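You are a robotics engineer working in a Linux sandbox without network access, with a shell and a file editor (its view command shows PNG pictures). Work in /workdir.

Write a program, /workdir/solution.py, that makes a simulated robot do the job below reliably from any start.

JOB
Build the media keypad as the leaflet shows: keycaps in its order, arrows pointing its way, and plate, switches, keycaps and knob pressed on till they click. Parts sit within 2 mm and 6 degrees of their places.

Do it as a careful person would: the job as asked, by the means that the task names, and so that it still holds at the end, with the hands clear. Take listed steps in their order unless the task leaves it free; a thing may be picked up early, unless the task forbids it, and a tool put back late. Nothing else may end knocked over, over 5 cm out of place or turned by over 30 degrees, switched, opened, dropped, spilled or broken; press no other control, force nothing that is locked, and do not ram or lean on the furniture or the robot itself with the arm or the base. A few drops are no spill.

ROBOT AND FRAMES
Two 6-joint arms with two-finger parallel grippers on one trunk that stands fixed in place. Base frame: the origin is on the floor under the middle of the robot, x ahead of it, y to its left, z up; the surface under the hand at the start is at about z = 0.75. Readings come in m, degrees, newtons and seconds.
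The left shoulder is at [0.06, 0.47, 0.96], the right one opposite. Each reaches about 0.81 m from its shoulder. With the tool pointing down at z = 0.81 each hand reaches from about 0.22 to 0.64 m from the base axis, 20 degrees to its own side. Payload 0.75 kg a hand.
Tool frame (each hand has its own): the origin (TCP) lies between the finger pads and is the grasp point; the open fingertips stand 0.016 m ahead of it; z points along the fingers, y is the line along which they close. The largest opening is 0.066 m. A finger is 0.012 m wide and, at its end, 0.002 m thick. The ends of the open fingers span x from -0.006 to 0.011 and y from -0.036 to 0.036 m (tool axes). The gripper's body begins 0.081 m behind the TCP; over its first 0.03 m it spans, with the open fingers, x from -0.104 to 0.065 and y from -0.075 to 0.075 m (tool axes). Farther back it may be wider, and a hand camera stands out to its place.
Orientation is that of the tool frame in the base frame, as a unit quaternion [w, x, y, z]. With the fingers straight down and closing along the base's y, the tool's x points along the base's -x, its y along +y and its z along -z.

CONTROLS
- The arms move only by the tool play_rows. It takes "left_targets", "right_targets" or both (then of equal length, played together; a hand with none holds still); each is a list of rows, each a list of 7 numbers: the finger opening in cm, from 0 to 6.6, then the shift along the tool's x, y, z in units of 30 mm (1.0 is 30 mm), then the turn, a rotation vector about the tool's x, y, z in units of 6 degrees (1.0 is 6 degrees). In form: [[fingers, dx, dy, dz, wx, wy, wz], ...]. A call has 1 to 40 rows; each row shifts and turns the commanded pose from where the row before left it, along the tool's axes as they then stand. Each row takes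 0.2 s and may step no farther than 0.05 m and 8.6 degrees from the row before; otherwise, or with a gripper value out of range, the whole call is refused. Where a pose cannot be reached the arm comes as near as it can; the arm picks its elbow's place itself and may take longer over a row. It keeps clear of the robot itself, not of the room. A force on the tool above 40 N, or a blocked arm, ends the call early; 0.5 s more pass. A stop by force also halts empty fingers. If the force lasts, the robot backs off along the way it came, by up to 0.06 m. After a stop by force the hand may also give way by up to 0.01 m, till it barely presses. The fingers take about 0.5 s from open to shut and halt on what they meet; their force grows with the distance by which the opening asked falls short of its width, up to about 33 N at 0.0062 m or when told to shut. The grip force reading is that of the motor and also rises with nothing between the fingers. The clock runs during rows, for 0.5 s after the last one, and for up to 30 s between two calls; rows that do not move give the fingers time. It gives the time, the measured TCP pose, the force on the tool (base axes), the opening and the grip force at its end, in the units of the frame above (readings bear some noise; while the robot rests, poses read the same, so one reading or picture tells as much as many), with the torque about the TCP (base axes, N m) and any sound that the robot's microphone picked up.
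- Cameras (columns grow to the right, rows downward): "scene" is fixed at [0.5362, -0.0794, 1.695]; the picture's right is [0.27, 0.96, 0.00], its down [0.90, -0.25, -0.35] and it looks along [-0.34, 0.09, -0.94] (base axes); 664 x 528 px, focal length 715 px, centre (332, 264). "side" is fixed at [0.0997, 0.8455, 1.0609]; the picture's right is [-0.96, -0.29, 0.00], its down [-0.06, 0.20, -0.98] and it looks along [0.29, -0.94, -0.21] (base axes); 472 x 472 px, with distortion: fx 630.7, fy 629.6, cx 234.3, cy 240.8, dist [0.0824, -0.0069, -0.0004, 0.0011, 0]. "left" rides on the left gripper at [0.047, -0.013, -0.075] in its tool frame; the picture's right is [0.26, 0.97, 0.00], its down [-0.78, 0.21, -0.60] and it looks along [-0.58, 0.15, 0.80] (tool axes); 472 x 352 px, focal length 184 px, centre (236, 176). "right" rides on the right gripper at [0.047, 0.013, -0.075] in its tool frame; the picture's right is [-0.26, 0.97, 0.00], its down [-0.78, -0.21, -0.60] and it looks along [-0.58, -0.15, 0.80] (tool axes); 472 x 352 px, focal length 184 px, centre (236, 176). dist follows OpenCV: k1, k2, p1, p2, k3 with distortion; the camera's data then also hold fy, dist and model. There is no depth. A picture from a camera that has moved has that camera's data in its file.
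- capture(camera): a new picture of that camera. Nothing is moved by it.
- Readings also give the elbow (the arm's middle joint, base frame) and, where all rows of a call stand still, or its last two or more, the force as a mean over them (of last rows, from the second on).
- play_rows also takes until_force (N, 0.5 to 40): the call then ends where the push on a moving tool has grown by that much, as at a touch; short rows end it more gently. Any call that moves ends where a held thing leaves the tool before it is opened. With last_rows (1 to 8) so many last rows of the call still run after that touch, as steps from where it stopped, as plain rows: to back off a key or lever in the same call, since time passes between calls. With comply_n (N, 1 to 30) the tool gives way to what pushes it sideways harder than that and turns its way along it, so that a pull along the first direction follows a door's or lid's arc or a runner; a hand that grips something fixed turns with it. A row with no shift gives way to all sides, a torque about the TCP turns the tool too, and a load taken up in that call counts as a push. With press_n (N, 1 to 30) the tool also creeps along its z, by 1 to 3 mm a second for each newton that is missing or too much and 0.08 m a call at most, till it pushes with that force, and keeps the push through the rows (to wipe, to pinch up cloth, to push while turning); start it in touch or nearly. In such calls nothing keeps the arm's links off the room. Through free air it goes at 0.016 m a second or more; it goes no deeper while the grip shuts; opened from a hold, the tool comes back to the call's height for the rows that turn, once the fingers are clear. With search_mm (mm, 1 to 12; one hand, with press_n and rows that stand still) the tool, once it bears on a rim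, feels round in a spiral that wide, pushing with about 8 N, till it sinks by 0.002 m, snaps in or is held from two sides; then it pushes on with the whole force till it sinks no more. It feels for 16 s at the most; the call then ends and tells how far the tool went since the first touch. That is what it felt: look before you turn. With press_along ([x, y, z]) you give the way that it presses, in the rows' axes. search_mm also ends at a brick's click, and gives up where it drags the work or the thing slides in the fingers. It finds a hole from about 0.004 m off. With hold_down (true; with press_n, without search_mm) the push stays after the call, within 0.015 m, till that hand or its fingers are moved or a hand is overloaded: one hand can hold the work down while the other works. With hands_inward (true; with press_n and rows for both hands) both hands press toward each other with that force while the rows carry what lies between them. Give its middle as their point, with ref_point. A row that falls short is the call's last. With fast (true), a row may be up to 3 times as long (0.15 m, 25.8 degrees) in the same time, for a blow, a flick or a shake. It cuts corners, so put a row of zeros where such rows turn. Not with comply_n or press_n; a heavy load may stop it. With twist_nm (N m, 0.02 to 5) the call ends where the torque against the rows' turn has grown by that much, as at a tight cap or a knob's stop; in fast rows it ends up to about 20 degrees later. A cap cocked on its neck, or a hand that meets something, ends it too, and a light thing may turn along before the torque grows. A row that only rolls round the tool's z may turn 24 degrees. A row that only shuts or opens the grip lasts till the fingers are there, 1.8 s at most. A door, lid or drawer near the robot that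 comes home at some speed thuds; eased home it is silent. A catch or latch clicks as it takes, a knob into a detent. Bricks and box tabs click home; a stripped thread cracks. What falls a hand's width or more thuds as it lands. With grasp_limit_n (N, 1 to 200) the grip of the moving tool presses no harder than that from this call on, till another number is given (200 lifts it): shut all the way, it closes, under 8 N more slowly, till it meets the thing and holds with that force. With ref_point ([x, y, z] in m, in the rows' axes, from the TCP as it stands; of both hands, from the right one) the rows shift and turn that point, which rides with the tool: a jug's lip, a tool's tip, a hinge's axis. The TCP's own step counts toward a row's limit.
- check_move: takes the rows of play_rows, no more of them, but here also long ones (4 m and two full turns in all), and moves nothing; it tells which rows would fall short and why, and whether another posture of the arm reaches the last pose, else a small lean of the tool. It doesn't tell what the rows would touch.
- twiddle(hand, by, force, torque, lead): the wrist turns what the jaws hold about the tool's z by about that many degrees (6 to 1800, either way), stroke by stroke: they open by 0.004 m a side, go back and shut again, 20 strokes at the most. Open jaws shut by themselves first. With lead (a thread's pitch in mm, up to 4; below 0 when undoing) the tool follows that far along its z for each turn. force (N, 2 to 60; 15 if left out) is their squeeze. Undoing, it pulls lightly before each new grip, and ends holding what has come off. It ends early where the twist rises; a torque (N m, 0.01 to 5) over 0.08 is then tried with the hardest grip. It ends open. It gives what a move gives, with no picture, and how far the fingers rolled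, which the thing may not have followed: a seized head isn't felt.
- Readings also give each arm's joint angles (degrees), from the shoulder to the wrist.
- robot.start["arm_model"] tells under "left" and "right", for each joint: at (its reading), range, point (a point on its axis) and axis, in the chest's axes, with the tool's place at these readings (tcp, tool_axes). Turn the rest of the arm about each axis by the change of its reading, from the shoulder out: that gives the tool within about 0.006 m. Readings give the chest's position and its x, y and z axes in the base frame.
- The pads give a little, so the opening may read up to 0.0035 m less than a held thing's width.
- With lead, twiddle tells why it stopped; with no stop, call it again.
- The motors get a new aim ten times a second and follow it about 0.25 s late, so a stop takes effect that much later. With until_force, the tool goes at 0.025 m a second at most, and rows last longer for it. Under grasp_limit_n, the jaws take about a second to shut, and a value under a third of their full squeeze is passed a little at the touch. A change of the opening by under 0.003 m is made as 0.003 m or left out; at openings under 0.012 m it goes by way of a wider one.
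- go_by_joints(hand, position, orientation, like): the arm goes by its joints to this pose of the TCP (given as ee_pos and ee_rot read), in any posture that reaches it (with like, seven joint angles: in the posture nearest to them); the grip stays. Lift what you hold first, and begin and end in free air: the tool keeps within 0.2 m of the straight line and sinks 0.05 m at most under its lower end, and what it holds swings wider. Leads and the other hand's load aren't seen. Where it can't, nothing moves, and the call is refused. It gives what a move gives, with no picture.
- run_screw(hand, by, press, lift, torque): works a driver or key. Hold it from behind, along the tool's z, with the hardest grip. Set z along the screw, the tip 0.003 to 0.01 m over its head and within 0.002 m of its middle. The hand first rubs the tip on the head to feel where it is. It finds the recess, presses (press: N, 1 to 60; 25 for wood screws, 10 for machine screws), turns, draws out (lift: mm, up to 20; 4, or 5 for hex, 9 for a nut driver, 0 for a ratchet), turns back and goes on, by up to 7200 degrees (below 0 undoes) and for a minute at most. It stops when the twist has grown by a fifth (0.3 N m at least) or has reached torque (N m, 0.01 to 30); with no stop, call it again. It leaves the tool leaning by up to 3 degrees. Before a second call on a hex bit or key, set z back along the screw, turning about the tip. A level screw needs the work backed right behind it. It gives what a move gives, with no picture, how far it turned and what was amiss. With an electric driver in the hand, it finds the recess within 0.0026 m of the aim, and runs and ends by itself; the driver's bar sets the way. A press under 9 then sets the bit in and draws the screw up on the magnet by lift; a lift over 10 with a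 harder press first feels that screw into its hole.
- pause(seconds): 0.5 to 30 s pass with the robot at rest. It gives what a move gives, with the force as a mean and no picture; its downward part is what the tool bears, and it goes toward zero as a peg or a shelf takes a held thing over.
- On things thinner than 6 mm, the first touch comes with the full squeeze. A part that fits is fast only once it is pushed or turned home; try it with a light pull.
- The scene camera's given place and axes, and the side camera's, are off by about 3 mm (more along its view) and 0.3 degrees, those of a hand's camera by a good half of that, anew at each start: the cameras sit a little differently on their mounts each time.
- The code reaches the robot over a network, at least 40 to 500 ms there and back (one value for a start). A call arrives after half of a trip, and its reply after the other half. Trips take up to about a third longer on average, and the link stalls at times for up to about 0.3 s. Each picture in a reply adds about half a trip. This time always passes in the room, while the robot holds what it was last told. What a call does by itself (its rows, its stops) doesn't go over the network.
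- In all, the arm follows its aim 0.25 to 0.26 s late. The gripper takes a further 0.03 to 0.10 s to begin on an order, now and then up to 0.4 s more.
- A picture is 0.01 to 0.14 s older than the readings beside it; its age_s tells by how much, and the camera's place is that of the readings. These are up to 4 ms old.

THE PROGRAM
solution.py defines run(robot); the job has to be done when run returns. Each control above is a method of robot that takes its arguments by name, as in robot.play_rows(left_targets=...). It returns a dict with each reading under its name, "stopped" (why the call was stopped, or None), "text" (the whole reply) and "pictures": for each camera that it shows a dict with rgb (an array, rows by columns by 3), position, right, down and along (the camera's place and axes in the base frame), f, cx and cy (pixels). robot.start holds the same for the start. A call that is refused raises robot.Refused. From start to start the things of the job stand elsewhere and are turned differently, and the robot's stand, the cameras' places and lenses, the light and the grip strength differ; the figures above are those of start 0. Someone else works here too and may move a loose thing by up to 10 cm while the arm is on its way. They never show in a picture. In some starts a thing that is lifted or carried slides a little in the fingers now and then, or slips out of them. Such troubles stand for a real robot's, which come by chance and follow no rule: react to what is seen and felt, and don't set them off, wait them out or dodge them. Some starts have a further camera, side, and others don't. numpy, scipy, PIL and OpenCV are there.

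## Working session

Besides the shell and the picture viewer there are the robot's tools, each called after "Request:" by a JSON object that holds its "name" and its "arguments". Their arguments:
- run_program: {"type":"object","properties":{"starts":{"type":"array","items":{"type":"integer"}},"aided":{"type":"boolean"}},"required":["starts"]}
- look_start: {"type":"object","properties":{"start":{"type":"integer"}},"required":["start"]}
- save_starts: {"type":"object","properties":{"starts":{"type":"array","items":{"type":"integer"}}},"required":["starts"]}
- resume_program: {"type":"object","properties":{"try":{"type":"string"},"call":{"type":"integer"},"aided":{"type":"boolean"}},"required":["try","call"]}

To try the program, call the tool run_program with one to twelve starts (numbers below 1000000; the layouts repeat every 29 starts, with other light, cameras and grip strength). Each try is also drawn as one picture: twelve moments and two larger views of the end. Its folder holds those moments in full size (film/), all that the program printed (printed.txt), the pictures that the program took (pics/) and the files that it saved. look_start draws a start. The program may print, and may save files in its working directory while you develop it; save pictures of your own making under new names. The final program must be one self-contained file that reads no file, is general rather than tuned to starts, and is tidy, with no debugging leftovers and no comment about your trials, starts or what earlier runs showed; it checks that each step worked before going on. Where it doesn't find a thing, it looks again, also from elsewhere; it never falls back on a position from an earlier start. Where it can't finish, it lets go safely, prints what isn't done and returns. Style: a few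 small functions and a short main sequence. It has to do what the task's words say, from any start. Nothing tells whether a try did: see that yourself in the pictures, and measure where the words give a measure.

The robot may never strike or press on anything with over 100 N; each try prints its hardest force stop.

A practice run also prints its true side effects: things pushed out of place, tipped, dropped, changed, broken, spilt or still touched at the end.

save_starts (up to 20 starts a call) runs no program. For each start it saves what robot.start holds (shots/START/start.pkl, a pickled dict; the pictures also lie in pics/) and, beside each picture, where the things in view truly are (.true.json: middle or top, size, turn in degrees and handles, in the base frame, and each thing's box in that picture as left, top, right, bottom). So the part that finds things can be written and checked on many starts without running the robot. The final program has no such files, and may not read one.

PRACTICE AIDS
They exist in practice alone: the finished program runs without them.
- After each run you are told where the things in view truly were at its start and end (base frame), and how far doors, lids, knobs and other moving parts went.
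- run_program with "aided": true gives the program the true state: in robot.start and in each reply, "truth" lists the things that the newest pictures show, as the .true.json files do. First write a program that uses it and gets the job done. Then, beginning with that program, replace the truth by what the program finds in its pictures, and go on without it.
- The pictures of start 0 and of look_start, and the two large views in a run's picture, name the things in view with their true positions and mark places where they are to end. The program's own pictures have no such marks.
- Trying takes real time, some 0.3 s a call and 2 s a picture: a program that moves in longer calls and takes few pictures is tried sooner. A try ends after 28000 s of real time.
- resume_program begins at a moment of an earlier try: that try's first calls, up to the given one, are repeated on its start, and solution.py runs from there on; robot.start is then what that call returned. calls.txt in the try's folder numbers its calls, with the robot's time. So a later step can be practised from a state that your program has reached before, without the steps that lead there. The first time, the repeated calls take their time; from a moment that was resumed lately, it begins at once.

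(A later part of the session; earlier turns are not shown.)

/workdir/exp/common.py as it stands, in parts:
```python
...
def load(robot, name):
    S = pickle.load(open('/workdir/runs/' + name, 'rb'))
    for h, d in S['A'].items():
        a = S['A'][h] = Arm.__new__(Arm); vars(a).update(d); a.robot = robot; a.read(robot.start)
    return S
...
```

```bash
cd /workdir; cat src/e_room.py src/f_bench.py src/g_cal.py
```

```text
# ---------------------------------------------------------------- keeping clear of things

MARGINS = np.array([-2, 0, 1, 2, 3, 5, 8, 12])
LEAFLET_LEAN = 27 * DEG


def along_outline(outline, spacing):
    return np.vstack([np.linspace(a, b, int(np.linalg.norm(b - a) / spacing) + 1, endpoint=False)
                      for a, b in zip(outline, np.roll(outline, -1, 0))])


def hand_points(width):
    """Points all over a hand whose fingers stand `width` apart; those of its body lie a little outside it."""
    layers = []
    for z in (16, 12, 8, 4, 0, -7, -14, -22, -31, -40, -60):
        back, front, thick = [np.interp(z, (-40, -20, 16), sizes) for sizes in ((-22, -14, -1.5), (31, 16, 8.5), (31, 18, 2))]
        layers += [(oblong(front - back, thick, (front + back) / 2, side * (width / MM + thick) / 2), z, 9 - z / 2)
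                   for side in (-1, 1)]
    for outline, levels in ((oblong(58, 158), (-77, -102)), (oblong(28, 56, 55), (-66, -92)),
                            (oblong(60, 70, -78), (-91, -138)), (disc(100, corners=12), (-130, -170, -220))):
        layers += [(outline, z, 16) for z in levels]
    return np.vstack([at_height(along_outline(outline, max(spacing, 5)), z) for outline, z, spacing in layers])


class Relief:
    """How high things stand around the board, with their outlines widened by each of MARGINS (mm)."""

    ORIGIN = np.array([450, 600])

    def __init__(self, board, leaflet, blocks):
        self.to_board = inv(board)
        x, y = np.meshgrid(np.arange(-450, 600) * MM, np.arange(-600, 400) * MM)
        (ax, ay, _, a), (bx, by, _, b) = (inv(leaflet) @ board)[:2]
        behind, beside = bx * x + by * y + b, abs(ax * x + ay * y + a)
        height = (TABLE_Z + (beside < 0.215) * np.clip(behind / np.tan(LEAFLET_LEAN), 0, 0.27)).astype(np.float32)
        for pose, outline, top in blocks:
            cover = np.zeros(height.shape, np.uint8)
            cv2.fillConvexPoly(cover, self.cells(carry(pose, at_height(outline, 0))), 1)
            np.maximum(height, pose[2, 3] + top * MM, out=height, where=cover > 0)
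        self.heights = {margin: (cv2.dilate if margin > 0 else cv2.erode)(height, cv2.getStructuringElement(
            cv2.MORPH_ELLIPSE if margin < 5 else cv2.MORPH_RECT, (2 * abs(margin) + 1,) * 2)) for margin in MARGINS}

    def cells(self, points):
        return (carry(self.to_board, points)[..., :2] / MM + self.ORIGIN + 0.5).astype(np.int32)

    def tops(self, points, margins):
        column, row = np.moveaxis(self.cells(points).clip(0, [1049, 999]), -1, 0)
        return [self.heights[margin].take(row * 1050 + column) for margin in margins]

    def room(self, points):
        """The widest margin that each set of points keeps, or -9 where it runs into something."""
        return np.r_[-9, MARGINS][sum((points[..., 2] > top).all(-1) for top in self.tops(points, MARGINS))]


def travel(arm, goal, relief, load=np.zeros((0, 3))):
    """Takes the hand and its `load` (points in the tool frame) to the goal, as low as is safe."""
    points, routes = np.vstack([hand_points(arm.grip), load]), []
    for rise, pull in ((0, 0), (15, 0), (35, 0), (35, 40), (70, 20), (70, 90), (120, 60), (120, 150)):
        raised = [shift(rise * MM * Z + pull * MM * unit(arm.shoulder - pose[:3, 3])) @ pose for pose in (arm.pose, goal)]
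        stops = np.clip([arm.joints, *arm.joints_for(np.array(raised + [goal]))], LOWEST, HIGHEST)
        path = np.vstack([np.linspace(a, b, count) for a, b, count in zip(stops, stops[1:], (5, 30, 5))])
        rooms = [relief.room(carry(arm.true_pose(path), points) - sag * MM * Z) for sag in (2, 12)]
        routes.append((np.sum((12 - np.array(rooms)) ** 2 * [[4], [1]]) + rise + pull, rise, stops))
    _, rise, stops = min(routes, key=lambda route: route[0])
    arm.play(stops[1 if rise else 3:] + arm.lead.mean(0))
    if arm.reply["stopped"]:
        raise Trouble(f"the {arm.side} hand was stopped on its way: {arm.reply['stopped']}")


# ---------------------------------------------------------------- finding the board and calibrating

def top_view(view, image, frame, half, pixel):
    """The plane z = 0 of `frame` as seen from above, and the frame's x, y of each of its pixels."""
    grid = np.stack(np.meshgrid(*[np.arange(-h, h, pixel) for h in half]), -1)
    pixels = view.project(carry(frame, np.insert(grid, 2, 0, axis=-1).reshape(-1, 3))).reshape(grid.shape)
    return sample(image * view.open, pixels), grid


def find_board(view):
    """The pose of the project board: its x runs to the robot's right, its y away from the robot."""
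    found, (red, green, _) = [], np.moveaxis(view.image, -1, 0)
    for yaw in np.arange(-110, -69, 2) * DEG:
        frame = flat(0.4, 0.1, MAT_Z, yaw)
        mint, grid = top_view(view, np.clip((green - red) / (green + 40), -0.2, 0.2), frame, (0.65, 0.4), 3 * MM)
        pattern = np.pad(np.pad(np.zeros((55, 182), np.float32), 6, constant_values=1), 6, constant_values=-0.9)
        _, best, _, (column, row) = cv2.minMaxLoc(cv2.filter2D(mint, -1, pattern, borderType=cv2.BORDER_CONSTANT))
        found.append((best, frame @ shift([*grid[row, column], 0])))
    guess = max(found, key=lambda item: item[0])[1]
    place = lambda x: [inv(view.pose) @ guess @ flat(x[0], x[1], 0, x[2])]
    x, _ = align([(view, MAT_EDGES)], place, [0.01, 0.01, 2 * DEG], (6, 4, 2))
    x, quality = align([(view, MAT_EDGES), (view, RACK_EDGES)], lambda x: place(x) * 2, [0.01, 0.01, 2 * DEG], (2, 1.5), x)
    return guess @ flat(x[0], x[1], 0, x[2]), quality


def find_leaflet(view, board):
    """The pose of the middle of the leaflet's foot, at the height of the mat."""
    x, y = np.array([(x, 0) for x in range(-200, 201, 5)] + [(x, y) for x in (-210, 210) for y in range(5, 60, 3)]).T
    border = np.c_[x, y * np.sin(LEAFLET_LEAN), y * np.cos(LEAFLET_LEAN) - 11] * MM
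    inward = np.where((y > 0)[:, None], -np.sign(x)[:, None] * X, Y) * 2 * MM
    dx, dy, yaw = np.mgrid[-24:25:3, -12:13, -4:4.1:0.5].reshape(3, -1)
    poses = board @ shift(np.c_[dx, dy + 132, 0 * dx] * MM) @ about(Z, yaw * DEG)
    bluish = np.log((view.image[..., 2] + 5) / (view.image[..., 0] + 5))
    step = sample(bluish, view.project(carry(poses, border + inward))) - sample(bluish, view.project(carry(poses, border - inward)))
    return poses[np.argmax(step.clip(-0.3, 0.3).sum(1) - np.hypot(dx, 3 * dy) / 30)]


def find_oblongs(view, board, count=4):
    """Rough poses of the likeliest things of the keypad's size on the mat."""
    found = []
    for yaw in np.arange(0, 180, 3) * DEG:
        frame = board @ flat(0, 0, 13 * MM, yaw)
        image, grid = top_view(view, view.cover, frame, (0.33, 0.33), 3 * MM)
        fit = 2.4 * cv2.blur(image, (53, 15)) - 2 * cv2.blur(image, (59, 21))
        fit *= (abs(grid @ about(Z, yaw)[:2, :2].T) < [0.29, 0.11]).all(-1)
        found += [(fit[peak], frame @ shift([*grid[peak], -13 * MM])) for peak in peaks(fit, 5, 0.2)]
    poses = []
    for _, pose in sorted(found, key=lambda item: -item[0]):
        if all(gap(pose[:3, 3], other[:3, 3]) > 45 * MM for other in poses):
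            poses.append(pose)
    return poses[:count]


def peaks(image, radius, least):
    return list(zip(*np.nonzero((image >= cv2.dilate(image, np.ones((2 * radius + 1,) * 2))) & (image > least))))


def fit_errors(arm, shots, board, marks):
    """Finds the arm's errors from hand-camera pictures of its fingertips, the board and `marks` (edges, rough pose)."""
    views, joints = [arm.view(*shot) for shot in shots], np.array([q for _, q in shots])
    fingers = View(dict(shots[0][0], rgb=np.percentile([picture["rgb"] for picture, _ in shots], 80, axis=0)))
    marks = [(MAT_EDGES, board), (RACK_EDGES, board)] + marks
    spread = np.r_[ERROR_SPREAD, [0] * 6, [3 * MM, 3 * MM, DEG] * (len(marks) - 2)]
    sights = [(fingers, FINGER_EDGES)] + [(view, edges) for edges, _ in marks for view in views]

    def place(x):
        cameras = inv(arm.true_pose(joints, x[:15]) @ arm.true_mount(x[:15]))
        poses = [pose @ flat(dx, dy, 0, yaw) for (_, pose), (dx, dy, yaw) in zip(marks, x[15:].reshape(-1, 3))]
        return np.concatenate([[inv(arm.true_mount(x[:15]))]] + [cameras @ pose for pose in poses])

    x = np.zeros(len(spread))
    for count, reaches in ((1, (12, 9, 6, 4, 2)), (1 + len(views), (35, 30, 25, 18, 12, 8, 5)),
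                           (len(sights), (10, 7, 5, 4, 3, 2, 2, 1.5))):
        x, quality = align(sights[:count], place, spread + 1e-9, reaches, x)
    return x[:15], quality


def parking(arm):
    return pointing_down([0.24, np.sign(arm.shoulder[1]) * 0.47, 1.0], 0)


def calibrate(arm, board, marks):
    """Looks at the board from several sides and learns how the arm's readings are off."""
    side, shots = np.sign(arm.shoulder[1]), []
    stops = [(200, -70, 150, 0, 0), (180, -30, 110, -60, 20), (180, -30, 100, 60, -10), (70, -60, 120, 50, 15),
             (70, -40, 100, -50, -10), (0, -70, 150, 0, 25), (0, -20, 100, 70, 0), (-80, -50, 110, -30, 10),
             (130, -50, 90, -85, 0), (130, -40, 130, 20, -15)]
    for along, across, height, yaw, lean in stops:
        point = carry(board, np.array([-side * (along + 40 * (side < 0)), across, height]) * MM)
        out = (point - arm.shoulder) * [1, 1, 0]
        point -= unit(out) * max(0, np.linalg.norm(out) - 0.53)
        point[0] = np.clip(point[0], 0.26, 1)
        goal = pointing_down(point, np.arctan2(out[1], out[0]) + yaw * DEG, -lean * DEG)
        if arm.reaches(goal):
            arm.swing(arm.joints_for(goal))
            shots.append(arm.snap())
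    arm.error, quality = fit_errors(arm, shots, board, marks)
    return quality, shots
```

```bash
cd /workdir; cat src/h_parts.py src/i_bench.py
```

```text
# ---------------------------------------------------------------- recognising small parts

def to_segment(points, a, b):
    """The squared distance from the segment between a and b."""
    x, y, (dx, dy) = points[..., 0] - a[0], points[..., 1] - a[1], b - a
    share = np.clip((x * dx + y * dy) / (dx * dx + dy * dy + 1e-9), 0, 1)
    return (x - share * dx) ** 2 + (y - share * dy) ** 2


def find_paints(view, board):
    """Notes for each pixel how likely it shows each of PAINTS, and any thing at all. The mat sets the white balance."""
    level = np.log(view.image + 5)
    hue = level[..., ::2] - level[..., 1:2]
    spots = view.project(carry(board, at_height(np.mgrid[-285:286:5, -95:96:5].reshape(2, -1).T, 0)))
    on_mat = sample(hue, spots)[(sample(view.open, spots) > 0.99) & (sample(view.image, spots).max(1) < 245)]
    mat = MINT
    for spread in (0.15, 0.08, 0.04):
        weights = np.exp(-((on_mat - mat) ** 2).sum(1) / spread ** 2 / 2)
        mat = (weights @ on_mat + 1e-3 * MINT) / (weights.sum() + 1e-3)
    hue -= (mat - MINT).astype(np.float32)
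    depth = np.linalg.norm(hue, axis=2)
    misfit = [to_segment(hue, 0.55 * np.float32(full), 4 * np.float32(full)) / (0.04 + 0.14 * depth) ** 2 for full in HUES.values()]
    misfit += [(depth / 0.065) ** 2, np.minimum(to_segment(hue, MINT, WOOD), to_segment(hue, WOOD, PLYWOOD)) / 0.05 ** 2]
    *hues, grey, ground = np.exp(-np.minimum(misfit, 50) / 2).astype(np.float32)
    light = level.mean(2)
    light -= cv2.blur(light * ground, (45, 45)) / (cv2.blur(ground, (45, 45)) + 1e-9)
    pale, dark, lit = 1 / (1 + np.exp([-5 * (light + 0.8), 6 * (light + 0.5), -8 * (light + 0.65)]))
    scale = view.open / (sum(hues) + grey + ground + 0.03)
    view.shares = np.dstack([*hues, grey * pale, grey * dark + ground * (1 - lit), ground * lit]) * scale[..., None]
    view.cover = (sum(hues) + grey) * scale


def likeness(views, skin, poses):
    """For each pose, the area (mm² a view) on which the pictures show the part's paints rather than the ground."""
    total = 0
    for view in views:
        placed = (inv(view.pose) @ poses).astype(np.float32)
        facing = np.maximum(-np.einsum("ni,nij->nj", unit(placed[:, :3, 3]), placed[:, :3, :3]) @ skin[:, 3:6].T, 0)
        rows, columns, count = view.shares.shape
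        column, row = np.moveaxis(view.pixels(carry(placed, skin[:, :3])).astype(np.int32), -1, 0)
        cell = (row.clip(0, rows - 1) * columns + column.clip(0, columns - 1)) * count
        total += (facing * (view.shares.take(cell + skin[:, 6].astype(int)) - view.shares.take(cell + count - 1))).sum(1)
    return total / len(views)


def lying(kind, guesses):
    """Poses for rows of x, y, yaw, lean about x and y, resting tilt, and the height of what it lies on."""
    poses = turn(guesses[:, 3:6] * [1, 1, 0]) @ about(Z, guesses[:, 2]) @ about(Y, guesses[:, 5])
    poses[:, :2, 3] = guesses[:, :2] - poses[:, :2, 2] * kind.middle * MM
    poses[:, 2, 3] = guesses[:, 6] - rotate(poses, kind.corners)[..., 2].min(1)
    return poses


def search(views, kind, point, floors, rest, leaning):
    """The likeliest pose near the point for a part that lies at this tilt, or leans from there."""
    random = np.random.default_rng(0)
    skin = kind.skin[::4] * [1, 1, 1, 4, 4, 4, 1]
    spread = np.array([5 * MM, 5 * MM, 2, 0.45 * leaning, 0.45 * leaning, 0, 0])
    best = np.array([[*point[:2], 0, 0, 0, rest * DEG, floor] for floor in floors])
    for count, keep in ((600, 24), (300, 12), (200, 8), (150, 5), (100, 1)):
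        guesses = np.vstack([best, np.resize(best, (count, 7)) + random.normal(size=(count, 7)) * spread])
        scores = likeness(views, skin, lying(kind, guesses)) - 0.5 * (gap(guesses, point) / MM) ** 2
        scores -= 999 * (np.hypot(*guesses[:, 3:5].T) > 55 * DEG)
        best = guesses[np.argsort(-scores)[:keep]]
        spread = np.minimum(spread * 0.55, [2 * MM, 2 * MM, 0.3, 0.2, 0.2, 0, 0])
    return lying(kind, best)[0]


def centre(kind, pose):
    return carry(pose, kind.middle * MM * Z)


def mark_contrast(views, kind, poses):
    """For each pose, how clearly (-1 to 1) the pictures show the mark on the part's top."""
    top = kind.skin[(kind.skin[:, 5] > 0) & (kind.skin[:, 3] == 0) & (kind.skin[:, 4] == 0)]
    mark = top[:, 6] != top[0, 6]
    total, weight = np.zeros(len(poses)), 0.5
    for view in views if mark.any() else ():
        pixels = view.project(carry(poses, top[:, :3]))
        light = np.log(sample(view.image, pixels) + 5).mean(2)
        step = (light[:, mark].mean(1) - light[:, ~mark].mean(1)) * (1 if PAINTS[int(top[mark][0, 6])] == "white" else -1)
        facing = np.clip(unit(view.pose[:3, 3] - poses[0, :3, 3]) @ poses[0, :3, 2] - 0.3, 0, 1) * sample(view.open, pixels).mean() ** 4
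        total, weight = total + facing * np.tanh(2.5 * (step - 0.22)), weight + facing
    return total / weight


def fit_part(views, kind, guess, leaning):
    """Refines the pose by the part's edges; gives how well it fits, and the pose."""
    spread = (1.5, 1.5, 1, 6, 6, 6) if leaning else (1.5, 1.5, 0.4, 1, 1, 6)
    pose, quality = refine(views, kind.edges, guess, spread, (4, 3, 2), shift(centre(kind, guess)))
    if kind.turns == 1:
        turned = pose @ about(Z, np.arange(4) * np.pi / 2)
        pose = turned[np.argmax(mark_contrast(views, kind, turned))]
    pose, quality = refine(views, kind.edges, pose, spread, (2, 1.5), shift(centre(kind, pose)))
    return quality, likeness(views, kind.skin, pose[None])[0], mark_contrast(views, kind, pose[None])[0], pose


def candidates(views, point, floors):
    near = point + np.mgrid[-8:9:2, -8:9:2, 0:1].reshape(3, -1).T * MM
    paints = np.mean([paints_at(view, near) for view in views], 0)
    out = []
    for kind in KINDS:
        if resemblance(kind, paints) < 0.3: continue
        for rest, leaning in itertools.product(kind.rests, (False, True)):
            if leaning and rest not in (0, 180): continue
            out.append((kind, rest, leaning, *fit_part(views, kind, search(views, kind, point, floors, rest, leaning), leaning)))
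    return out


def paints_at(view, points):
    column, row = view.project(points).astype(int).clip(0, np.array(view.open.shape[::-1]) - 1).T
    return view.shares[row, column].mean(0)


def resemblance(kind, paints):
    """How well (0 to 1) a mix of paints suits this kind of part."""
    own = np.bincount(kind.skin[:, 6].astype(int), minlength=len(PAINTS)) / len(kind.skin)
    return np.sqrt(own * paints / (paints[:-1].sum() + 1e-3)).sum()


# ---------------------------------------------------------------- what lies where

@dataclass(eq=False)
class Thing:
    """A loose small part; its kind and pose are known once it has been looked at closely."""
    point: np.ndarray
    paints: np.ndarray
    kind: Kind = None
    pose: np.ndarray = None
    failures: int = 0

    def block(self):
        if self.pose is None:
            return shift(self.point), disc(21), 9
        corners = carry(self.pose, self.kind.corners) / MM
        return np.eye(4), cv2.convexHull(corners[:, :2].astype(np.float32))[:, 0], corners[:, 2].max()


class Bench:
    """The robot's two arms, and what it knows of the things before it."""

    def __init__(self, robot):
        self.robot = robot
        self.arms = self.left, self.right = Arm(robot, "left"), Arm(robot, "right")
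        self.big, self.loose = {}, []

    def relief(self, things=()):
        blocks = [(self.board, oblong(590, 210), 0), (self.board, oblong(190, 28, 165, -55), 6.2),
                  (np.eye(4), oblong(346, 2000), 838),                          # the robot's stand
                  (self.leaflet, oblong(1200, 300, 0, 178), 25),                # tools beside the leaflet
                  (self.leaflet, oblong(300, 300, -470, -60), 40)]              # the dish
        blocks += [(self.board, oblong(7, 32, x, y), 8) for x in (-245, -145) for y in (-45, 45)]
        blocks += [(pose, oblong(160, 46), 22) for pose in self.big.values()]
        return Relief(self.board, self.leaflet, blocks + [thing.block() for thing in things])

    def around(self, target=None):
        return self.relief([thing for thing in self.loose if thing is not target])

    def sort_out(self, view):
        """Keeps only those paints of the view that lie over the bare mat or table."""
        pixels = np.stack(np.meshgrid(*[np.arange(size) + 0.5 for size in view.open.shape[::-1]]), -1)
        x, y, _ = np.moveaxis(carry(inv(self.leaflet), view.hits(pixels, TABLE_Z)) / MM, -1, 0)
        bare = (abs(x - 20) < 338) & (y > -265) & (y < np.where(abs(x) < 216, -1, 25))
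        fixed = self.relief()
        for level in (MAT_Z + 2 * MM, MAT_Z + 12 * MM, MAT_Z + 24 * MM, MAT_Z + 40 * MM):
            points = view.hits(pixels, level)
            bare &= (fixed.tops(points, [2])[0] < level) | (points[..., 0] < 0.18)
        find_paints(view, self.board)
        view.shares[..., :-1] *= bare[..., None]
        view.cover = np.clip(2.5 * view.cover - 1.25, 0, 1) * bare
        return view

    def note_loose(self, view, steepest=42 * DEG):
        """Brings the list of loose parts up to date with what this view shows."""
        steep = lambda point: unit(view.pose[:3, 3] - point)[2] > np.cos(steepest)
        patch = np.mgrid[-4:5:2, -4:5:2, 0:1].reshape(3, -1).T * MM
        self.loose = [thing for thing in self.loose if not (steep(thing.point) and paints_at(view, thing.point + patch)[-1] > 0.9)]
        frame = self.board @ shift([20 * MM, 0, 5 * MM])
        cover, grid = top_view(view, view.cover, frame, (0.36, 0.17), 1.5 * MM)
        cover = cv2.GaussianBlur(cover, (0, 0), 3)
        cover -= np.maximum(*[cv2.morphologyEx(cover, cv2.MORPH_OPEN, np.ones(line)) for line in ((1, 41), (41, 1))])
        for peak in sorted(peaks(cover, 4, 0.23), key=lambda peak: -cover[peak]):
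            point = carry(frame, [*grid[peak], 0])
            paints = paints_at(view, point + patch)
            point = view.hits(view.project(point), self.floors(point)[0] + 6 * MM)
            if steep(point) and all(gap(point, thing.point) > 13 * MM for thing in self.loose):
                self.loose.append(Thing(point, paints))

    def floors(self, point):
        """The heights on which a part near this point may stand, the likeliest first."""
        outside = (abs(carry(inv(self.board), point)[:2]) / MM - [295, 105]).max()
        return [MAT_Z] if outside < -6 else [MAT_Z, TABLE_Z] if outside < 3 else [TABLE_Z, MAT_Z] if outside < 12 else [TABLE_Z]


def find_big_parts(view, board):
    """The poses of those of the circuit board, the plate and the case that the view shows lying apart."""
    find_paints(view, board)
    found = {}
    rough = [pose for pose in find_oblongs(view, board) if gap(pose[:3, 3], carry(board, [0.165, -0.055, 0])) > 30 * MM]
    green = lambda pose, x, y: paints_at(view, carry(pose, np.mgrid[x, y, 10:11].reshape(3, -1).T * MM))[PAINTS.index("green")]
    for name, edges, height in (("circuit board", CIRCUIT_EDGES, 8), ("plate", PLATE_EDGES, 8), ("case", CASE_EDGES, 0)):
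        fits = [refine([view], edges, pose @ flat(0, 0, height * MM, yaw), (3, 3, 0.1, 0.1, 0.1, 2), (4, 3, 2, 1.5))
                for pose in rough for yaw in (0, np.pi)
                if (green(pose, slice(-70, 70), slice(-15, 15)) > 0.3) == (name == "circuit board")]
        if fits:
            pose, _ = max(fits, key=lambda fit: fit[1] - green(fit[0] @ shift(-8 * MM * Z), slice(46, 58), slice(-6, 6)))
            found[name], rough = pose, [other for other in rough if gap(other[:3, 3], pose[:3, 3]) > 30 * MM]
    return found
```

```bash
cd /workdir; cat exp/common.py exp/c1.py; cat tools/build.py
```

```text
import pickle, sys, time
np.set_printoptions(precision=2, suppress=True, linewidth=170)
OUT = open('out.txt', 'w', buffering=1)
def say(*a): print(*a, file=OUT)
def truth_pose(t, z=None):
    return flat(*t['centre'][:2], t['foot_top_z'][0] if z is None else z, t['yaw'] * DEG)
def named(things, name): return [t for t in things if name in t['name']]
PICS = []
def look(a, tag=''):
    shot = a.snap(); v = a.view(*shot); PICS.append((tag, shot[0], v.pose, a.pose, a.width)); return v
def fmt(T): return np.r_[T[:3, 3] / MM, rotation_vector(T) / DEG]
def rep(a, tag):
    say(tag, 't%.0f' % a.reply['time'], 'pos', a.pose[:3, 3] / MM, 'F', a.force, 'w', a.width, a.reply[a.side + '_grasp_force'], a.reply['stopped'], [l for l in a.reply['text'].split('\n') if 'ound' in l or 'click' in l or 'earch' in l])
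def lifted(T, h): return shift([0, 0, h * MM]) @ T
travel_ = travel
def travel(a, goal, z=0.87):
    if a.pose[2, 3] < z - 0.02: a.slide(moved_to(a.pose, [*a.pose[:2, 3], z]), 25 * MM)
    a.swing(a.joints_for(moved_to(goal, [*goal[:2, 3], z])))
    a.slide(goal)
def setup(robot, sides=('left',)):
    A = dict(left=Arm(robot, 'left'), right=Arm(robot, 'right')); things = robot.start['truth']
    for a in A.values(): a.swing(a.joints_for(parking(a)))
    scene = robot.capture(camera='scene')['pictures']['scene']; board, q = find_board(View(scene))
    fix = board @ inv(truth_pose(named(things, 'project')[0], MAT_Z))
    P = [fix @ truth_pose(named(things, n)[0], z) for n, z in (('case', MAT_Z), ('circuit', MAT_Z + .008), ('plate', MAT_Z + .008))]
    for h in sides:
        a = A[h]; q, _ = calibrate(a, board, list(zip((CASE_EDGES, CIRCUIT_EDGES, PLATE_EDGES), P))); say(h, q, a.error[:6] / DEG, a.error[6:9] / MM, a.error[12:] / MM)
        if h == 'right': a.swing(a.joints_for(parking(a)))
    return dict(A=A, things=things, board=board, fix=fix, P=P)
def save(S, name):
    pickle.dump(dict(S, A={h: {k: v for k, v in vars(a).items() if k != 'robot'} for h, a in S['A'].items()}), open(name, 'wb'))
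    say('saved', name, max(a.reply['time'] for a in S['A'].values()))
def load(robot, name):
    S = pickle.load(open('/workdir/runs/' + name, 'rb'))
    for h, d in S['A'].items():
        a = S['A'][h] = Arm.__new__(Arm); vars(a).update(d); a.robot = robot; a.read(robot.start)
    return S
def run(robot):
    import traceback
    try: main(robot)
    except Exception: say(traceback.format_exc())
    pickle.dump(PICS, open('pics.pkl', 'wb'))
def gripping(x, z, lean=0): return pointing_down([x * MM, 0, z * MM], 0, lean) @ shift([-3.5 * MM, 0, -TIP])
KEYS=('stops so','time','left_','right_','chest','left j','right j')
def extra(a): return [l for l in a.reply['text'].split('\n') if not l.startswith(KEYS)]
def rep(a, tag, T=None):
    say(tag, 't%.0f' % a.reply['time'], a.pose[:3, 3] / MM if T is None else fmt(T), 'F', a.force, 'w', a.width, a.reply[a.side + '_grasp_force'], extra(a))
def fetch(a, P, edges, tipz, grip=15, opening=0.030, sym=np.pi / 2):
    out = P[:3, 3] - a.shoulder; rad = np.arctan2(out[1], out[0])
    P = flat(*P[:2, 3], MAT_Z if P[2, 3] > .756 else TABLE_Z, rad + wrap(yaw_of(P) - rad, sym)); G = gripping(0, tipz)
    a.set_grip(opening + 0.006); travel(a, lifted(P @ G, 20), 0.86); P2, q = refine([look(a, 'pre')], edges, P, (3, 3, .2, .2, .2, 3)); say('part', q, fmt(inv(P) @ P2)); P = P2
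    a.set_grip(opening); a.slide(lifted(P @ G, 6)); a.settle(P @ G); a.set_grip(0, grasp_limit_n=grip); rep(a, 'grip', inv(P @ G) @ a.pose); held = inv(a.pose) @ P
    a.slide(lifted(a.pose, 30)); return inhand(a, edges, held)
def inhand(a, edges, held):
    h2, q = refine([look(a, 'held')], edges, a.pose @ held, (1.5, .7, 1, 2, 4, 2), (5, 3, 2, 1.5)); say('held %.2f' % q, fmt(inv(a.pose @ held) @ h2), a.width); return inv(a.pose) @ h2
def plate_fix(a, S):
    p, q = refine([look(a, 'plate')], PLATE_EDGES, S['plate'], (2, 2, .5, .4, .4, 1), (5, 3, 2, 1.5)); say('plate %.2f' % q, fmt(inv(S['plate']) @ p)); S['plate'] = p; return p
def resetlead(a): a.lead = np.array([[-0.35, -1.8, -1.0, -0.1, -0.15, -0.25], [0.4, -0.4, 0, 0.1, 0.1, 0.2]]) * DEG
def presstest(a, seat, top, forces=(6, 12, 18, 24, 30, 35, 39, 43), width=0):
    a.set_grip(width, grasp_limit_n=15); goal = seat @ gripping(0, top); a.slide(lifted(goal, 8)); a.settle(lifted(goal, 5))
    a.slide(goal, 2 * MM, True); rest = a.joints; rep(a, 'touch', inv(seat) @ a.pose @ inv(gripping(0, 0)))
    for f in forces:
        a.push(rest, f, 3); rep(a, f, inv(seat) @ a.pose @ inv(gripping(0, 0)))
        if extra(a): break
    a.push(rest, 0); rep(a, 'off', inv(seat) @ a.pose @ inv(gripping(0, 0))); a.slide(lifted(goal, 15), touching=True); a.set_grip(0.04); look(a, 'after')
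def stab(a, S, edges, held, x, seatz, rim):
    seat = lambda: S['plate'] @ shift([x * MM, 0, 0])
    for k in range(6):
        goal = seat() @ inv(held)
        a.slide(lifted(goal, rim + 6), touching=k > 0); plate_fix(a, S); goal = seat() @ inv(held)
        a.settle(lifted(goal, rim + 2.5), 0.7 * MM); rep(a, 'hover', inv(seat()) @ a.pose @ held)
        a.slide(lifted(goal, rim - 2), 1.5 * MM, True); rep(a, '   in', inv(seat()) @ a.pose @ held)
        a.slide(lifted(goal, seatz - 1), 1.5 * MM, True); rep(a, '   low', inv(seat()) @ a.pose @ held)
        if (inv(seat()) @ a.pose @ held)[2, 3] < (rim - 2.5) * MM: break
    a.set_grip(0.032); a.slide(lifted(goal, rim + 18), touching=True); look(a, 'after')
    return seat()
def main(robot):
    S = setup2(robot)
def setup2(robot):
    A = dict(left=Arm(robot, 'left'), right=Arm(robot, 'right')); things = list(robot.start['truth'])
    for a in A.values(): a.swing(a.joints_for(parking(a)))
    r = robot.capture(camera='scene'); scene = r['pictures']['scene']; board, q = find_board(View(scene))
    seen = r['truth']; things = seen + [t for t in things if not any(t['name'] == o['name'] and gap(t['centre'], o['centre']) < .008 for o in seen)]
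    log = dict(start=robot.start, scene=scene, things=things, board=board, cal={}, err={}, close=[])
    pickle.dump(log, open('log.pkl', 'wb'))
    b = named(things, 'project'); fix = board @ inv(truth_pose(b[0], MAT_Z)) if b else np.eye(4); log['fix'] = fix
    P = [fix @ truth_pose(named(things, n)[0], z) for n, z in (('case', MAT_Z), ('circuit', MAT_Z + .008), ('plate', MAT_Z + .008))]
    l = named(things, 'leaflet'); leaflet = fix @ truth_pose(l[0], MAT_Z) @ shift([0, -.0965, 0]) if l else board @ shift([0, .125, 0])
    small = [t for t in things if t['name'] in ('keycap', 'key switch', 'knurled knob')]
    blocks = [(board, oblong(590, 210), 0), (board, oblong(190, 28, 165, -55), 6.2), (shift([0, 0, 0]), oblong(346, 1600), 838), (board, oblong(900, 200, 0, 255), 35)] + [(p, oblong(160, 46), 25) for p in P]
    blocks += [(fix @ shift(t['centre']), disc(24), 9) for t in small]
    t0 = time.process_time(); relief = Relief(board, leaflet, blocks); say('relief', time.process_time() - t0, len(hand_points(.03)))
    for h, a in A.items():
        q, log['cal'][h] = calibrate(a, board, list(zip((CASE_EDGES, CIRCUIT_EDGES, PLATE_EDGES), P))); say(h, q, a.error[:6] / DEG, a.error[6:9] / MM, a.error[12:] / MM); log['err'][h] = a.error
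        a.set_grip(0.045)
        for t in small:
            c = carry(fix, t['centre'])
            if (gap(c, A['left'].shoulder) < max(0.56, gap(c, A['right'].shoulder))) != (h == 'left'): continue
            dirs = []; shots = []
            for k in range(3 if t['tilt'] > 3 else 2):
                yaw, lean = [g.ravel() * DEG for g in np.meshgrid(np.arange(0, 360, 15), (-40, -20, 0, 20, 40))]
                poses = pointing_down(c, yaw, lean) @ shift(-np.array([8, 0, 50]) * MM)
                d = unit((poses @ a.true_mount())[:, :3, 3] - c)
                cost = abs(a.joints_for(poses) - a.joints).max(1) + 100 * ~a.reaches(poses) + (12 - relief.room(carry(poses, hand_points(a.grip)) - .01 * Z))
                cost += 8 * np.maximum(0, np.arccos(d[:, 2]) - (25 if k == 0 else 45) * DEG)
                for o in dirs: cost += 8 * np.maximum(0, (40 if t['tilt'] > 3 else 20) * DEG - np.arccos(np.clip(d @ o, -1, 1)))
                i = np.argmin(cost); t0 = time.process_time(); travel_(a, poses[i], relief); dirs.append(d[i])
                r = robot.capture(camera=h); shots.append((r['pictures'][h], a.joints, a.width)); now = [o for o in r['truth'] if o['name'] == t['name'] and gap(o['centre'], t['centre']) < .003]
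                say(t['name'], t['tilt'], 'cost %.1f' % cost[i], yaw[i] / DEG, lean[i] / DEG, 't%.0f' % a.reply['time'], fmt(inv(poses[i]) @ a.pose), len(now), 'cpu %.2f' % (time.process_time() - t0))
            log['close'].append((h, t, shots, len(now)))
        travel_(a, parking(a), relief); pickle.dump(log, open('log.pkl', 'wb'))
import sys,glob
src=''.join(open(f).read() for f in sorted(glob.glob('/workdir/src/*.py')))
open('/workdir/tools/lib.py','w').write(src)
if len(sys.argv)>1 and sys.argv[1]!='-':
    src+='\n\n'+''.join(open(f).read()+'\n' for f in sys.argv[1:])
open('/workdir/solution.py','w').write(src)
```

```bash
cd /workdir; cat exp/e10.py exp/e11.py; cat tools/ds.py tools/dv.py tools/pics.py tools/last.sh tools/t_rec.py tools/t_rank.py tools/t_sur2.py; nproc; git add -A src exp tools >/dev/null 2>&1; git commit -qm "library" ; git log --oneline | head
```

```text
def big(a, S, i, edges, tipz, seat):
    case, part = S['P'][0], S['P'][i]
    G = gripping(0, tipz)
    travel(a, lifted(part @ G, 45)); part, q = refine([look(a)], edges, part, (3, 3, .5, .3, .3, 1)); say('part', q, fmt(inv(S['P'][i]) @ part))
    a.set_grip(0.062); a.slide(lifted(part @ G, 12)); a.settle(part @ G, 1 * MM); rep(a, 'down')
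    a.set_grip(0, grasp_limit_n=25); rep(a, 'grip'); held = inv(a.pose) @ part
    a.slide(lifted(a.pose, 50)); rep(a, 'lift'); v = look(a, 'held')
    h2, q = refine([v], edges, a.pose @ held, (2, 1, 2, 1, 2, 1)); say('held', q, fmt(inv(a.pose @ held) @ h2)); held = inv(a.pose) @ h2
    goal = case @ shift([0, 0, seat * MM]) @ inv(held)
    travel(a, lifted(goal, 25)); a.settle(lifted(goal, 10)); look(a, 'over'); say('miss', fmt(inv(case) @ a.pose @ held))
    for d in (6, 3, 0, -2):
        a.slide(lifted(goal, d), 1.5 * MM, True); rep(a, d); say('   ', fmt(inv(case) @ a.pose @ held))
    look(a, 'placed'); a.set_grip(0.060); rep(a, 'open'); a.slide(lifted(goal, 35), touching=True); v = look(a, 'after')
    p, q = refine([v], edges, case @ shift([0, 0, seat * MM]), (2, 2, 3, 1, 1, 1)); say('after', q, fmt(inv(case) @ p))
def main(robot):
    S = setup(robot); a = S['A']['left']; case = S['P'][0]; G = gripping(0, 4)
    travel(a, lifted(case @ G, 50)); case, q = refine([look(a)], CASE_EDGES, case, (3, 3, .5, .3, .3, 1))
    a.slide(lifted(case @ G, 12)); a.settle(case @ G, MM); a.set_grip(0, grasp_limit_n=200); rep(a, 'case grip'); a.slide(lifted(a.pose, 60)); rep(a, 'up'); look(a, 'case')
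    case = shift([-0.05, 0.02, 0]) @ case; goal = case @ about(Z, np.pi) @ G
    travel(a, lifted(goal, 20)); a.settle(lifted(goal, 5), MM); a.slide(lifted(goal, -1), 2 * MM, True); a.set_grip(0.064); a.slide(lifted(goal, 50), touching=True); look(a, 'case')
    travel(a, lifted(case @ G, 50)); case, q = refine([look(a, 'case')], CASE_EDGES, case, (3, 3, .5, .3, .3, 1)); S['P'][0] = case
    big(a, S, 1, CIRCUIT_EDGES, -3.5, 19.2); big(a, S, 2, PLATE_EDGES, 0.3, 21.5)
    presstest(a, case, 26.5, (10, 16, 22, 26, 30, 34, 38, 41), 0.028); S['plate'] = case @ shift([0, 0, 20.6 * MM]); save(S, 's3.pkl')
    t = [t for t in named(S['things'], 'keycap') if abs(t['centre'][1] - 0.051) < .002][0]
    P = S['fix'] @ truth_pose(t); P = flat(*P[:2, 3], MAT_Z, yaw_of(P) - np.pi / 2)
    travel(a, lifted(P @ gripping(0, 2), 25)); P, q = refine([look(a, 'pre')], CAP_EDGES, P, (3, 3, .2, .2, .2, 3)); say('cap', q)
    G = gripping(0, 5, -42 * DEG); a.set_grip(0.032); travel(a, P @ G @ shift([0, 0, -0.03])); a.slide(P @ G @ shift([0, 0, -0.012])); a.settle(P @ G); look(a, 'lean'); a.set_grip(0, grasp_limit_n=200); rep(a, 'grip', inv(P @ G) @ a.pose)
    held = inv(a.pose) @ P; a.slide(lifted(a.pose, 40)); held = inhand(a, CAP_EDGES, held)
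    Q = flat(0.33, 0.22, MAT_Z, -60 * DEG) @ about(Y, 94 * DEG)
    corners = np.vstack([at_height(oblong(18), 0), at_height(oblong(15.5), 9)]); Q[2, 3] += MAT_Z - carry(Q, corners)[:, 2].min()
    goal = Q @ inv(held); say('goal lean', tilt_of(goal) / DEG, goal[2, 3], a.joints_for(goal) / DEG)
    travel(a, lifted(goal, 25)); a.slide(lifted(goal, 8)); a.settle(lifted(goal, 4)); a.slide(lifted(goal, 0), 1.5 * MM, True); rep(a, 'down', inv(goal) @ a.pose); look(a, 'side')
    a.set_grip(0.028); look(a, 'side'); a.slide(a.pose @ shift([0, 0, -0.03]), touching=True); look(a, 'side'); save(S, 's9.pkl')
def main(robot):
    S = load(robot, '022_start11/s3.pkl'); a = S['A']['left']
    t = [t for t in named(S['things'], 'keycap') if abs(t['centre'][1] - 0.051) < .002][0]
    P = S['fix'] @ truth_pose(t); P = flat(*P[:2, 3], MAT_Z, yaw_of(P))
    travel(a, lifted(P @ gripping(0, 2), 25)); P, q = refine([look(a, 'pre')], CAP_EDGES, P, (3, 3, .2, .2, .2, 3)); say('cap', q)
    G = gripping(0, 5, 42 * DEG); a.set_grip(0.032); travel(a, P @ G @ shift([0, 0, -0.03])); a.slide(P @ G @ shift([0, 0, -0.012])); a.settle(P @ G); look(a, 'lean'); a.set_grip(0, grasp_limit_n=200); rep(a, 'grip', inv(P @ G) @ a.pose)
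    held = inv(a.pose) @ P; a.slide(lifted(a.pose, 40)); held = inhand(a, CAP_EDGES, held)
    Q = flat(0.275, 0.10, MAT_Z, -90 * DEG) @ about(Y, -94 * DEG)
    corners = np.vstack([at_height(oblong(18), 0), at_height(oblong(15.5), 9)]); Q[2, 3] += MAT_Z - carry(Q, corners)[:, 2].min()
    goal = Q @ inv(held); say('goal lean', tilt_of(goal) / DEG, goal[2, 3], a.joints_for(goal) / DEG)
    travel(a, lifted(goal, 25)); a.slide(lifted(goal, 8)); a.settle(lifted(goal, 4)); a.slide(lifted(goal, 0), 1.5 * MM, True); rep(a, 'down', inv(goal) @ a.pose); look(a, 'side')
    a.set_grip(0.028); look(a, 'side'); a.slide(a.pose @ shift([0, 0, -0.03]), touching=True); look(a, 'side'); travel(a, pointing_down([.275, .1, .80], -30 * DEG)); look(a, 'side'); save(S, 's9.pkl')
from dv import *
import glob
def logs(sel=None):
    for d in sorted(glob.glob('/workdir/runs/02[56]_*')):
        s=int(d.split('start')[1])
        if sel and s not in sel: continue
        log=pickle.load(open(d+'/log.pkl','rb')); yield s,log,arms(log)
def views_of(A,h,shots):
    out=[]
    for p,q,w in shots: A[h].width=w; out.append(A[h].view(p,q))
    return out
PAL=np.array([(255,60,0),(0,160,0),(0,220,220),(0,0,255),(0,130,255),(255,255,255),(255,0,255),(60,60,60)],np.float32)[:,::-1]
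def painted(v): return (v.shares@PAL).clip(0,255)
def overlay(v,c,kind=None,pose=None,r=30,size=120,img=None):
    im,f=zoom(v.image if img is None else img,v.project(np.array([c]))[0],r,size)
    if kind: dots(im,f(seen_edges(v,kind.edges,inv(v.pose)@pose)[1]),(0,255,0),0)
    return im
def bench_of(log,A):
    b=Bench.__new__(Bench); b.arms=b.left,b.right=A['left'],A['right']; b.loose=[]; v=View(log['scene']); b.board=log['board']; b.leaflet=find_leaflet(v,b.board); b.big=find_big_parts(v,b.board); b.note_loose(b.sort_out(v),70*DEG); return b
SMALL=('keycap','key switch','knurled knob')
from lib import *
import pickle,types,sys,time
from mont import mont
np.set_printoptions(precision=2,suppress=True,linewidth=170)
def arms(log):
    A={}
    for h in ('left','right'):
        A[h]=Arm(types.SimpleNamespace(start=log['start']),h); A[h].error=log['err'][h]
    return A
def bgr(v): return np.ascontiguousarray(v.image[...,::-1].clip(0,255).astype(np.uint8))
def zoom(pic,c,r,size):
    s=size/(2*r); M=np.array([[s,0,-s*(c[0]-.5-r)-.5],[0,s,-s*(c[1]-.5-r)-.5]])
    im=cv2.warpAffine(np.ascontiguousarray(pic[...,::-1]).clip(0,255).astype(np.uint8),M,(size,size),flags=cv2.INTER_CUBIC)
    return im,lambda p:(np.asarray(p)-c+r)*s
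def dots(im,P,col=(255,0,255),r=1):
    for p in P: cv2.circle(im,(int(p[0]*8-4),int(p[1]*8-4)),r*8,col,-1,cv2.LINE_AA,3)
from dv import *
# run tags scale cols [crop radius]
P=pickle.load(open(f'/workdir/runs/{sys.argv[1]}/pics.pkl','rb')); tags=sys.argv[2].split(','); ims=[]
for i,(tag,pic,C,T,w) in enumerate(P):
    if tag in tags or str(i) in tags or tags==['all']:
        im=255*(pic['rgb']/255.)**.7
        if len(sys.argv)>5:
            c=View(pic,C).project(carry(T,[[0.003,0,.012]]))[0]; r=int(sys.argv[5]); im=zoom(im,c,r,int(2*r*float(sys.argv[3])))[0]
        else: im=cv2.resize(im[...,::-1].astype(np.uint8),None,fx=float(sys.argv[3]),fy=float(sys.argv[3]),interpolation=cv2.INTER_CUBIC)
        cv2.putText(im,f'{i} {tag}',(3,14),0,.5,(0,255,255),1); ims.append(im)
mont(ims,int(sys.argv[4]),'/workdir/tmp/a.png')
d=$(ls -d /workdir/runs/* | tail -1); echo $d; cat $d/out.txt; tail -1 $d/calls.txt
from ds import *
res=[]
for s,log,A in logs():
    b=bench_of(log,A)
    for k,(h,t,shots,n) in enumerate(log['close']):
        if not n or (s==34 and h=='right'): continue
        V=[b.sort_out(v) for v in views_of(A,h,shots)]; c=carry(log['fix'],t['centre']); p=min(b.loose,key=lambda o:gap(o.point,c)).point
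        for W in (V[:1],V):
            C=candidates(W,p,b.floors(p)); res.append((s,k,len(W),t,c,[(x[0].name,)+x[1:]+(centre(x[0],x[-1]),) for x in C]))
pickle.dump(res,open('/workdir/tmp/rec.pkl','wb'))
from ds import *
res=pickle.load(open('/workdir/tmp/rec.pkl','rb'))
def good(t,c,x): return x[0].split()[-1]==t['name'].split()[-1] and abs(tilt_of(x[6])/DEG-t['tilt'])<14 and np.linalg.norm(x[7]-c)<.0045
def feats(x): return np.array([x[3],x[4]/300,x[5],float(x[2]),float(x[1]==0),x[0]=='switch'])
from scipy.optimize import minimize
for multi in (0,1):
    R=[r for r in res if (r[2]>1)==multi]; D=[(np.array([feats(x) for x in r[5]]),np.array([good(r[3],r[4],x) for x in r[5]])) for r in R]
    def loss(w): return sum(np.log(np.exp(F@w).sum())-np.log(np.exp(F@w)[g].sum()) for F,g in D if g.any())+.002*w@w
    w=minimize(loss,np.ones(6)).x; print(multi,len(R),w,w/w[0],loss(w))
    if len(sys.argv)>1: w=np.array(eval(sys.argv[1]))*w[0]
    for r,(F,g) in zip(R,D):
        sc=F@w/w[0]; o=np.argsort(-sc); m=sc[g].max()-sc[~g].max() if g.any() else -9
        if m<.03: print(r[0],r[1],r[3]['name'][:6],r[3]['tilt'],'m%.2f'%m,' | '.join('%s%s %d%s %.2f %d %.1f T%d d%.1f'%('*'*int(g[i]),x[0][:6],x[1],'L'*x[2],x[3],x[4],x[5],tilt_of(x[6])/DEG,np.linalg.norm(x[7]-r[4])/MM) for i in o[:3] for x in [r[5][i]]))
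from ds import *
ims=[]
for s,log,A in logs():
    b=bench_of(log,A); T=[t for t in log['things'] if t['name'] in SMALL]; C=carry(log['fix'],[t['centre'] for t in T])
    D=gap(C[:,None],np.array([o.point for o in b.loose]))/MM; print(s,len(b.loose),D.min(1).max().round(0),[(carry(inv(b.board),o.point)/MM).round() for o,d in zip(b.loose,D.min(0)) if d>8])
    for h,t,shots,n in log['close']:
        if s==34 and h=='right': continue
        for v in views_of(A,h,shots)[:1]:
            old=list(b.loose); b.note_loose(b.sort_out(v))
            for o in b.loose:
                if o not in old and gap(C,o.point).min()>.008:
                    c=v.project(o.point); im,_=zoom(v.image*(.6+.4*v.open[...,None])+60*v.cover[...,None]*[1,0,1],c,50,140); cv2.putText(im,f'{s}{h[0]} {c.astype(int)}',(2,12),0,.4,(0,255,255),1); ims.append(im)
print(len(ims)); mont(ims[:50],10,'/workdir/tmp/a.png')
2bash: git: command not found
bash: git: command not found
```

View /workdir/start0/pics/000_scene.png

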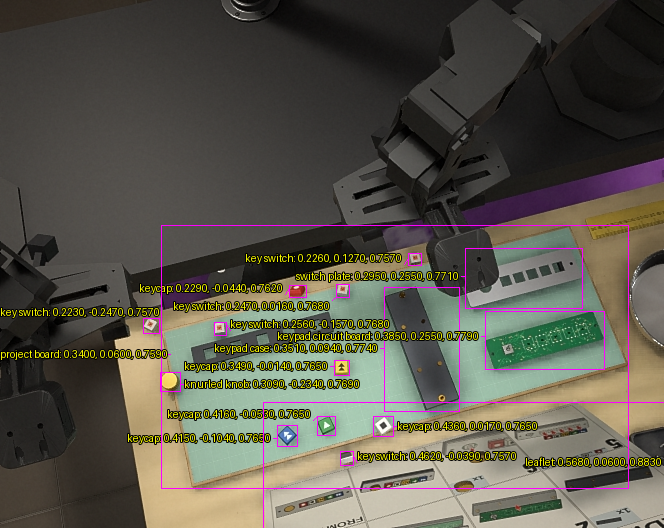

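```bash
cd /workdir; ls shots | head -80; python3 - <<'E'
import json
t=json.load(open('shots/0/pics/000_scene.true.json')) if __import__('os').path.exists('shots/0/pics/000_scene.true.json') else None
import glob
print(glob.glob('shots/0/*'), glob.glob('shots/0/pics/*'))
for x in (t if isinstance(t,list) else t.get('things', t)): print(x)
E
```

```text
0
1
10
11
12
13
14
15
16
17
18
19
2
20
21
22
23
24
25
26
27
28
29
3
30
31
32
33
34
35
36
37
38
39
4
5
6
7
8
9
['shots/0/start.pkl', 'shots/0/pics'] ['shots/0/pics/000_scene.png', 'shots/0/pics/000_left.json', 'shots/0/pics/000_left.png', 'shots/0/pics/000_side.true.json', 'shots/0/pics/000_scene.json', 'shots/0/pics/000_scene.true.json', 'shots/0/pics/000_right.true.json', 'shots/0/pics/000_right.png', 'shots/0/pics/000_left.true.json', 'shots/0/pics/000_side.json', 'shots/0/pics/000_right.json', 'shots/0/pics/000_side.png']
{'name': 'keypad case', 'centre': [0.351, 0.094, 0.774], 'size': [0.16, 0.046, 0.026], 'yaw': 3.0, 'tilt': 0, 'foot_top_z': [0.761, 0.786], 'box': [384, 287, 459, 411]}
{'name': 'keypad circuit board', 'centre': [0.385, 0.255, 0.779], 'size': [0.154, 0.04, 0.02], 'yaw': -90.0, 'tilt': 0, 'foot_top_z': [0.769, 0.789], 'box': [485, 311, 604, 369]}
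{'name': 'switch plate', 'centre': [0.295, 0.255, 0.771], 'size': [0.16, 0.046, 0.005], 'yaw': -90.0, 'tilt': 0, 'foot_top_z': [0.769, 0.774], 'box': [465, 248, 582, 308]}
{'name': 'key switch', 'centre': [0.256, -0.157, 0.768], 'size': [0.016, 0.016, 0.015], 'yaw': -98.0, 'tilt': 0, 'foot_top_z': [0.761, 0.776], 'box': [214, 322, 226, 335]}
{'name': 'key switch', 'centre': [0.247, 0.016, 0.768], 'size': [0.016, 0.016, 0.015], 'yaw': 154.0, 'tilt': 0, 'foot_top_z': [0.761, 0.776], 'box': [336, 284, 349, 297]}
{'name': 'key switch', 'centre': [0.226, 0.127, 0.757], 'size': [0.016, 0.016, 0.015], 'yaw': 175.0, 'tilt': 0, 'foot_top_z': [0.75, 0.765], 'box': [408, 253, 421, 265]}
{'name': 'key switch', 'centre': [0.223, -0.247, 0.757], 'size': [0.016, 0.016, 0.015], 'yaw': 48.0, 'tilt': 0, 'foot_top_z': [0.75, 0.765], 'box': [143, 318, 159, 333]}
{'name': 'key switch', 'centre': [0.462, -0.039, 0.757], 'size': [0.016, 0.016, 0.015], 'yaw': 90.0, 'tilt': 104, 'foot_top_z': [0.748, 0.767], 'box': [340, 451, 353, 465]}
{'name': 'keycap', 'centre': [0.415, -0.104, 0.765], 'size': [0.018, 0.018, 0.009], 'yaw': 30.0, 'tilt': 0, 'foot_top_z': [0.761, 0.77], 'box': [277, 425, 297, 446]}
{'name': 'keycap', 'centre': [0.416, -0.053, 0.765], 'size': [0.018, 0.018, 0.009], 'yaw': -170.0, 'tilt': 0, 'foot_top_z': [0.761, 0.77], 'box': [317, 416, 335, 435]}
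{'name': 'keycap', 'centre': [0.349, -0.014, 0.765], 'size': [0.018, 0.018, 0.009], 'yaw': 167.0, 'tilt': 0, 'foot_top_z': [0.761, 0.77], 'box': [334, 360, 349, 375]}
{'name': 'keycap', 'centre': [0.436, 0.017, 0.765], 'size': [0.018, 0.018, 0.009], 'yaw': 20.0, 'tilt': 0, 'foot_top_z': [0.761, 0.77], 'box': [373, 416, 393, 436]}
{'name': 'keycap', 'centre': [0.229, -0.044, 0.762], 'size': [0.018, 0.018, 0.009], 'yaw': -109.0, 'tilt': 46, 'foot_top_z': [0.75, 0.773], 'box': [289, 285, 306, 297]}
{'name': 'knurled knob', 'centre': [0.309, -0.234, 0.769], 'size': [0.022, 0.022, 0.016], 'yaw': -143.0, 'tilt': 0, 'foot_top_z': [0.761, 0.777], 'box': [160, 372, 180, 391]}
{'name': 'project board', 'centre': [0.34, 0.06, 0.759], 'size': [0.59, 0.21, 0.019], 'yaw': -90.0, 'tilt': 0, 'foot_top_z': [0.75, 0.769], 'box': [161, 225, 628, 488]}
{'name': 'leaflet', 'centre': [0.568, 0.06, 0.883], 'size': [0.42, 0.193, 0.265], 'yaw': -90.0, 'tilt': 0, 'foot_top_z': [0.75, 1.015], 'box': [263, 402, 664, 528]}
```

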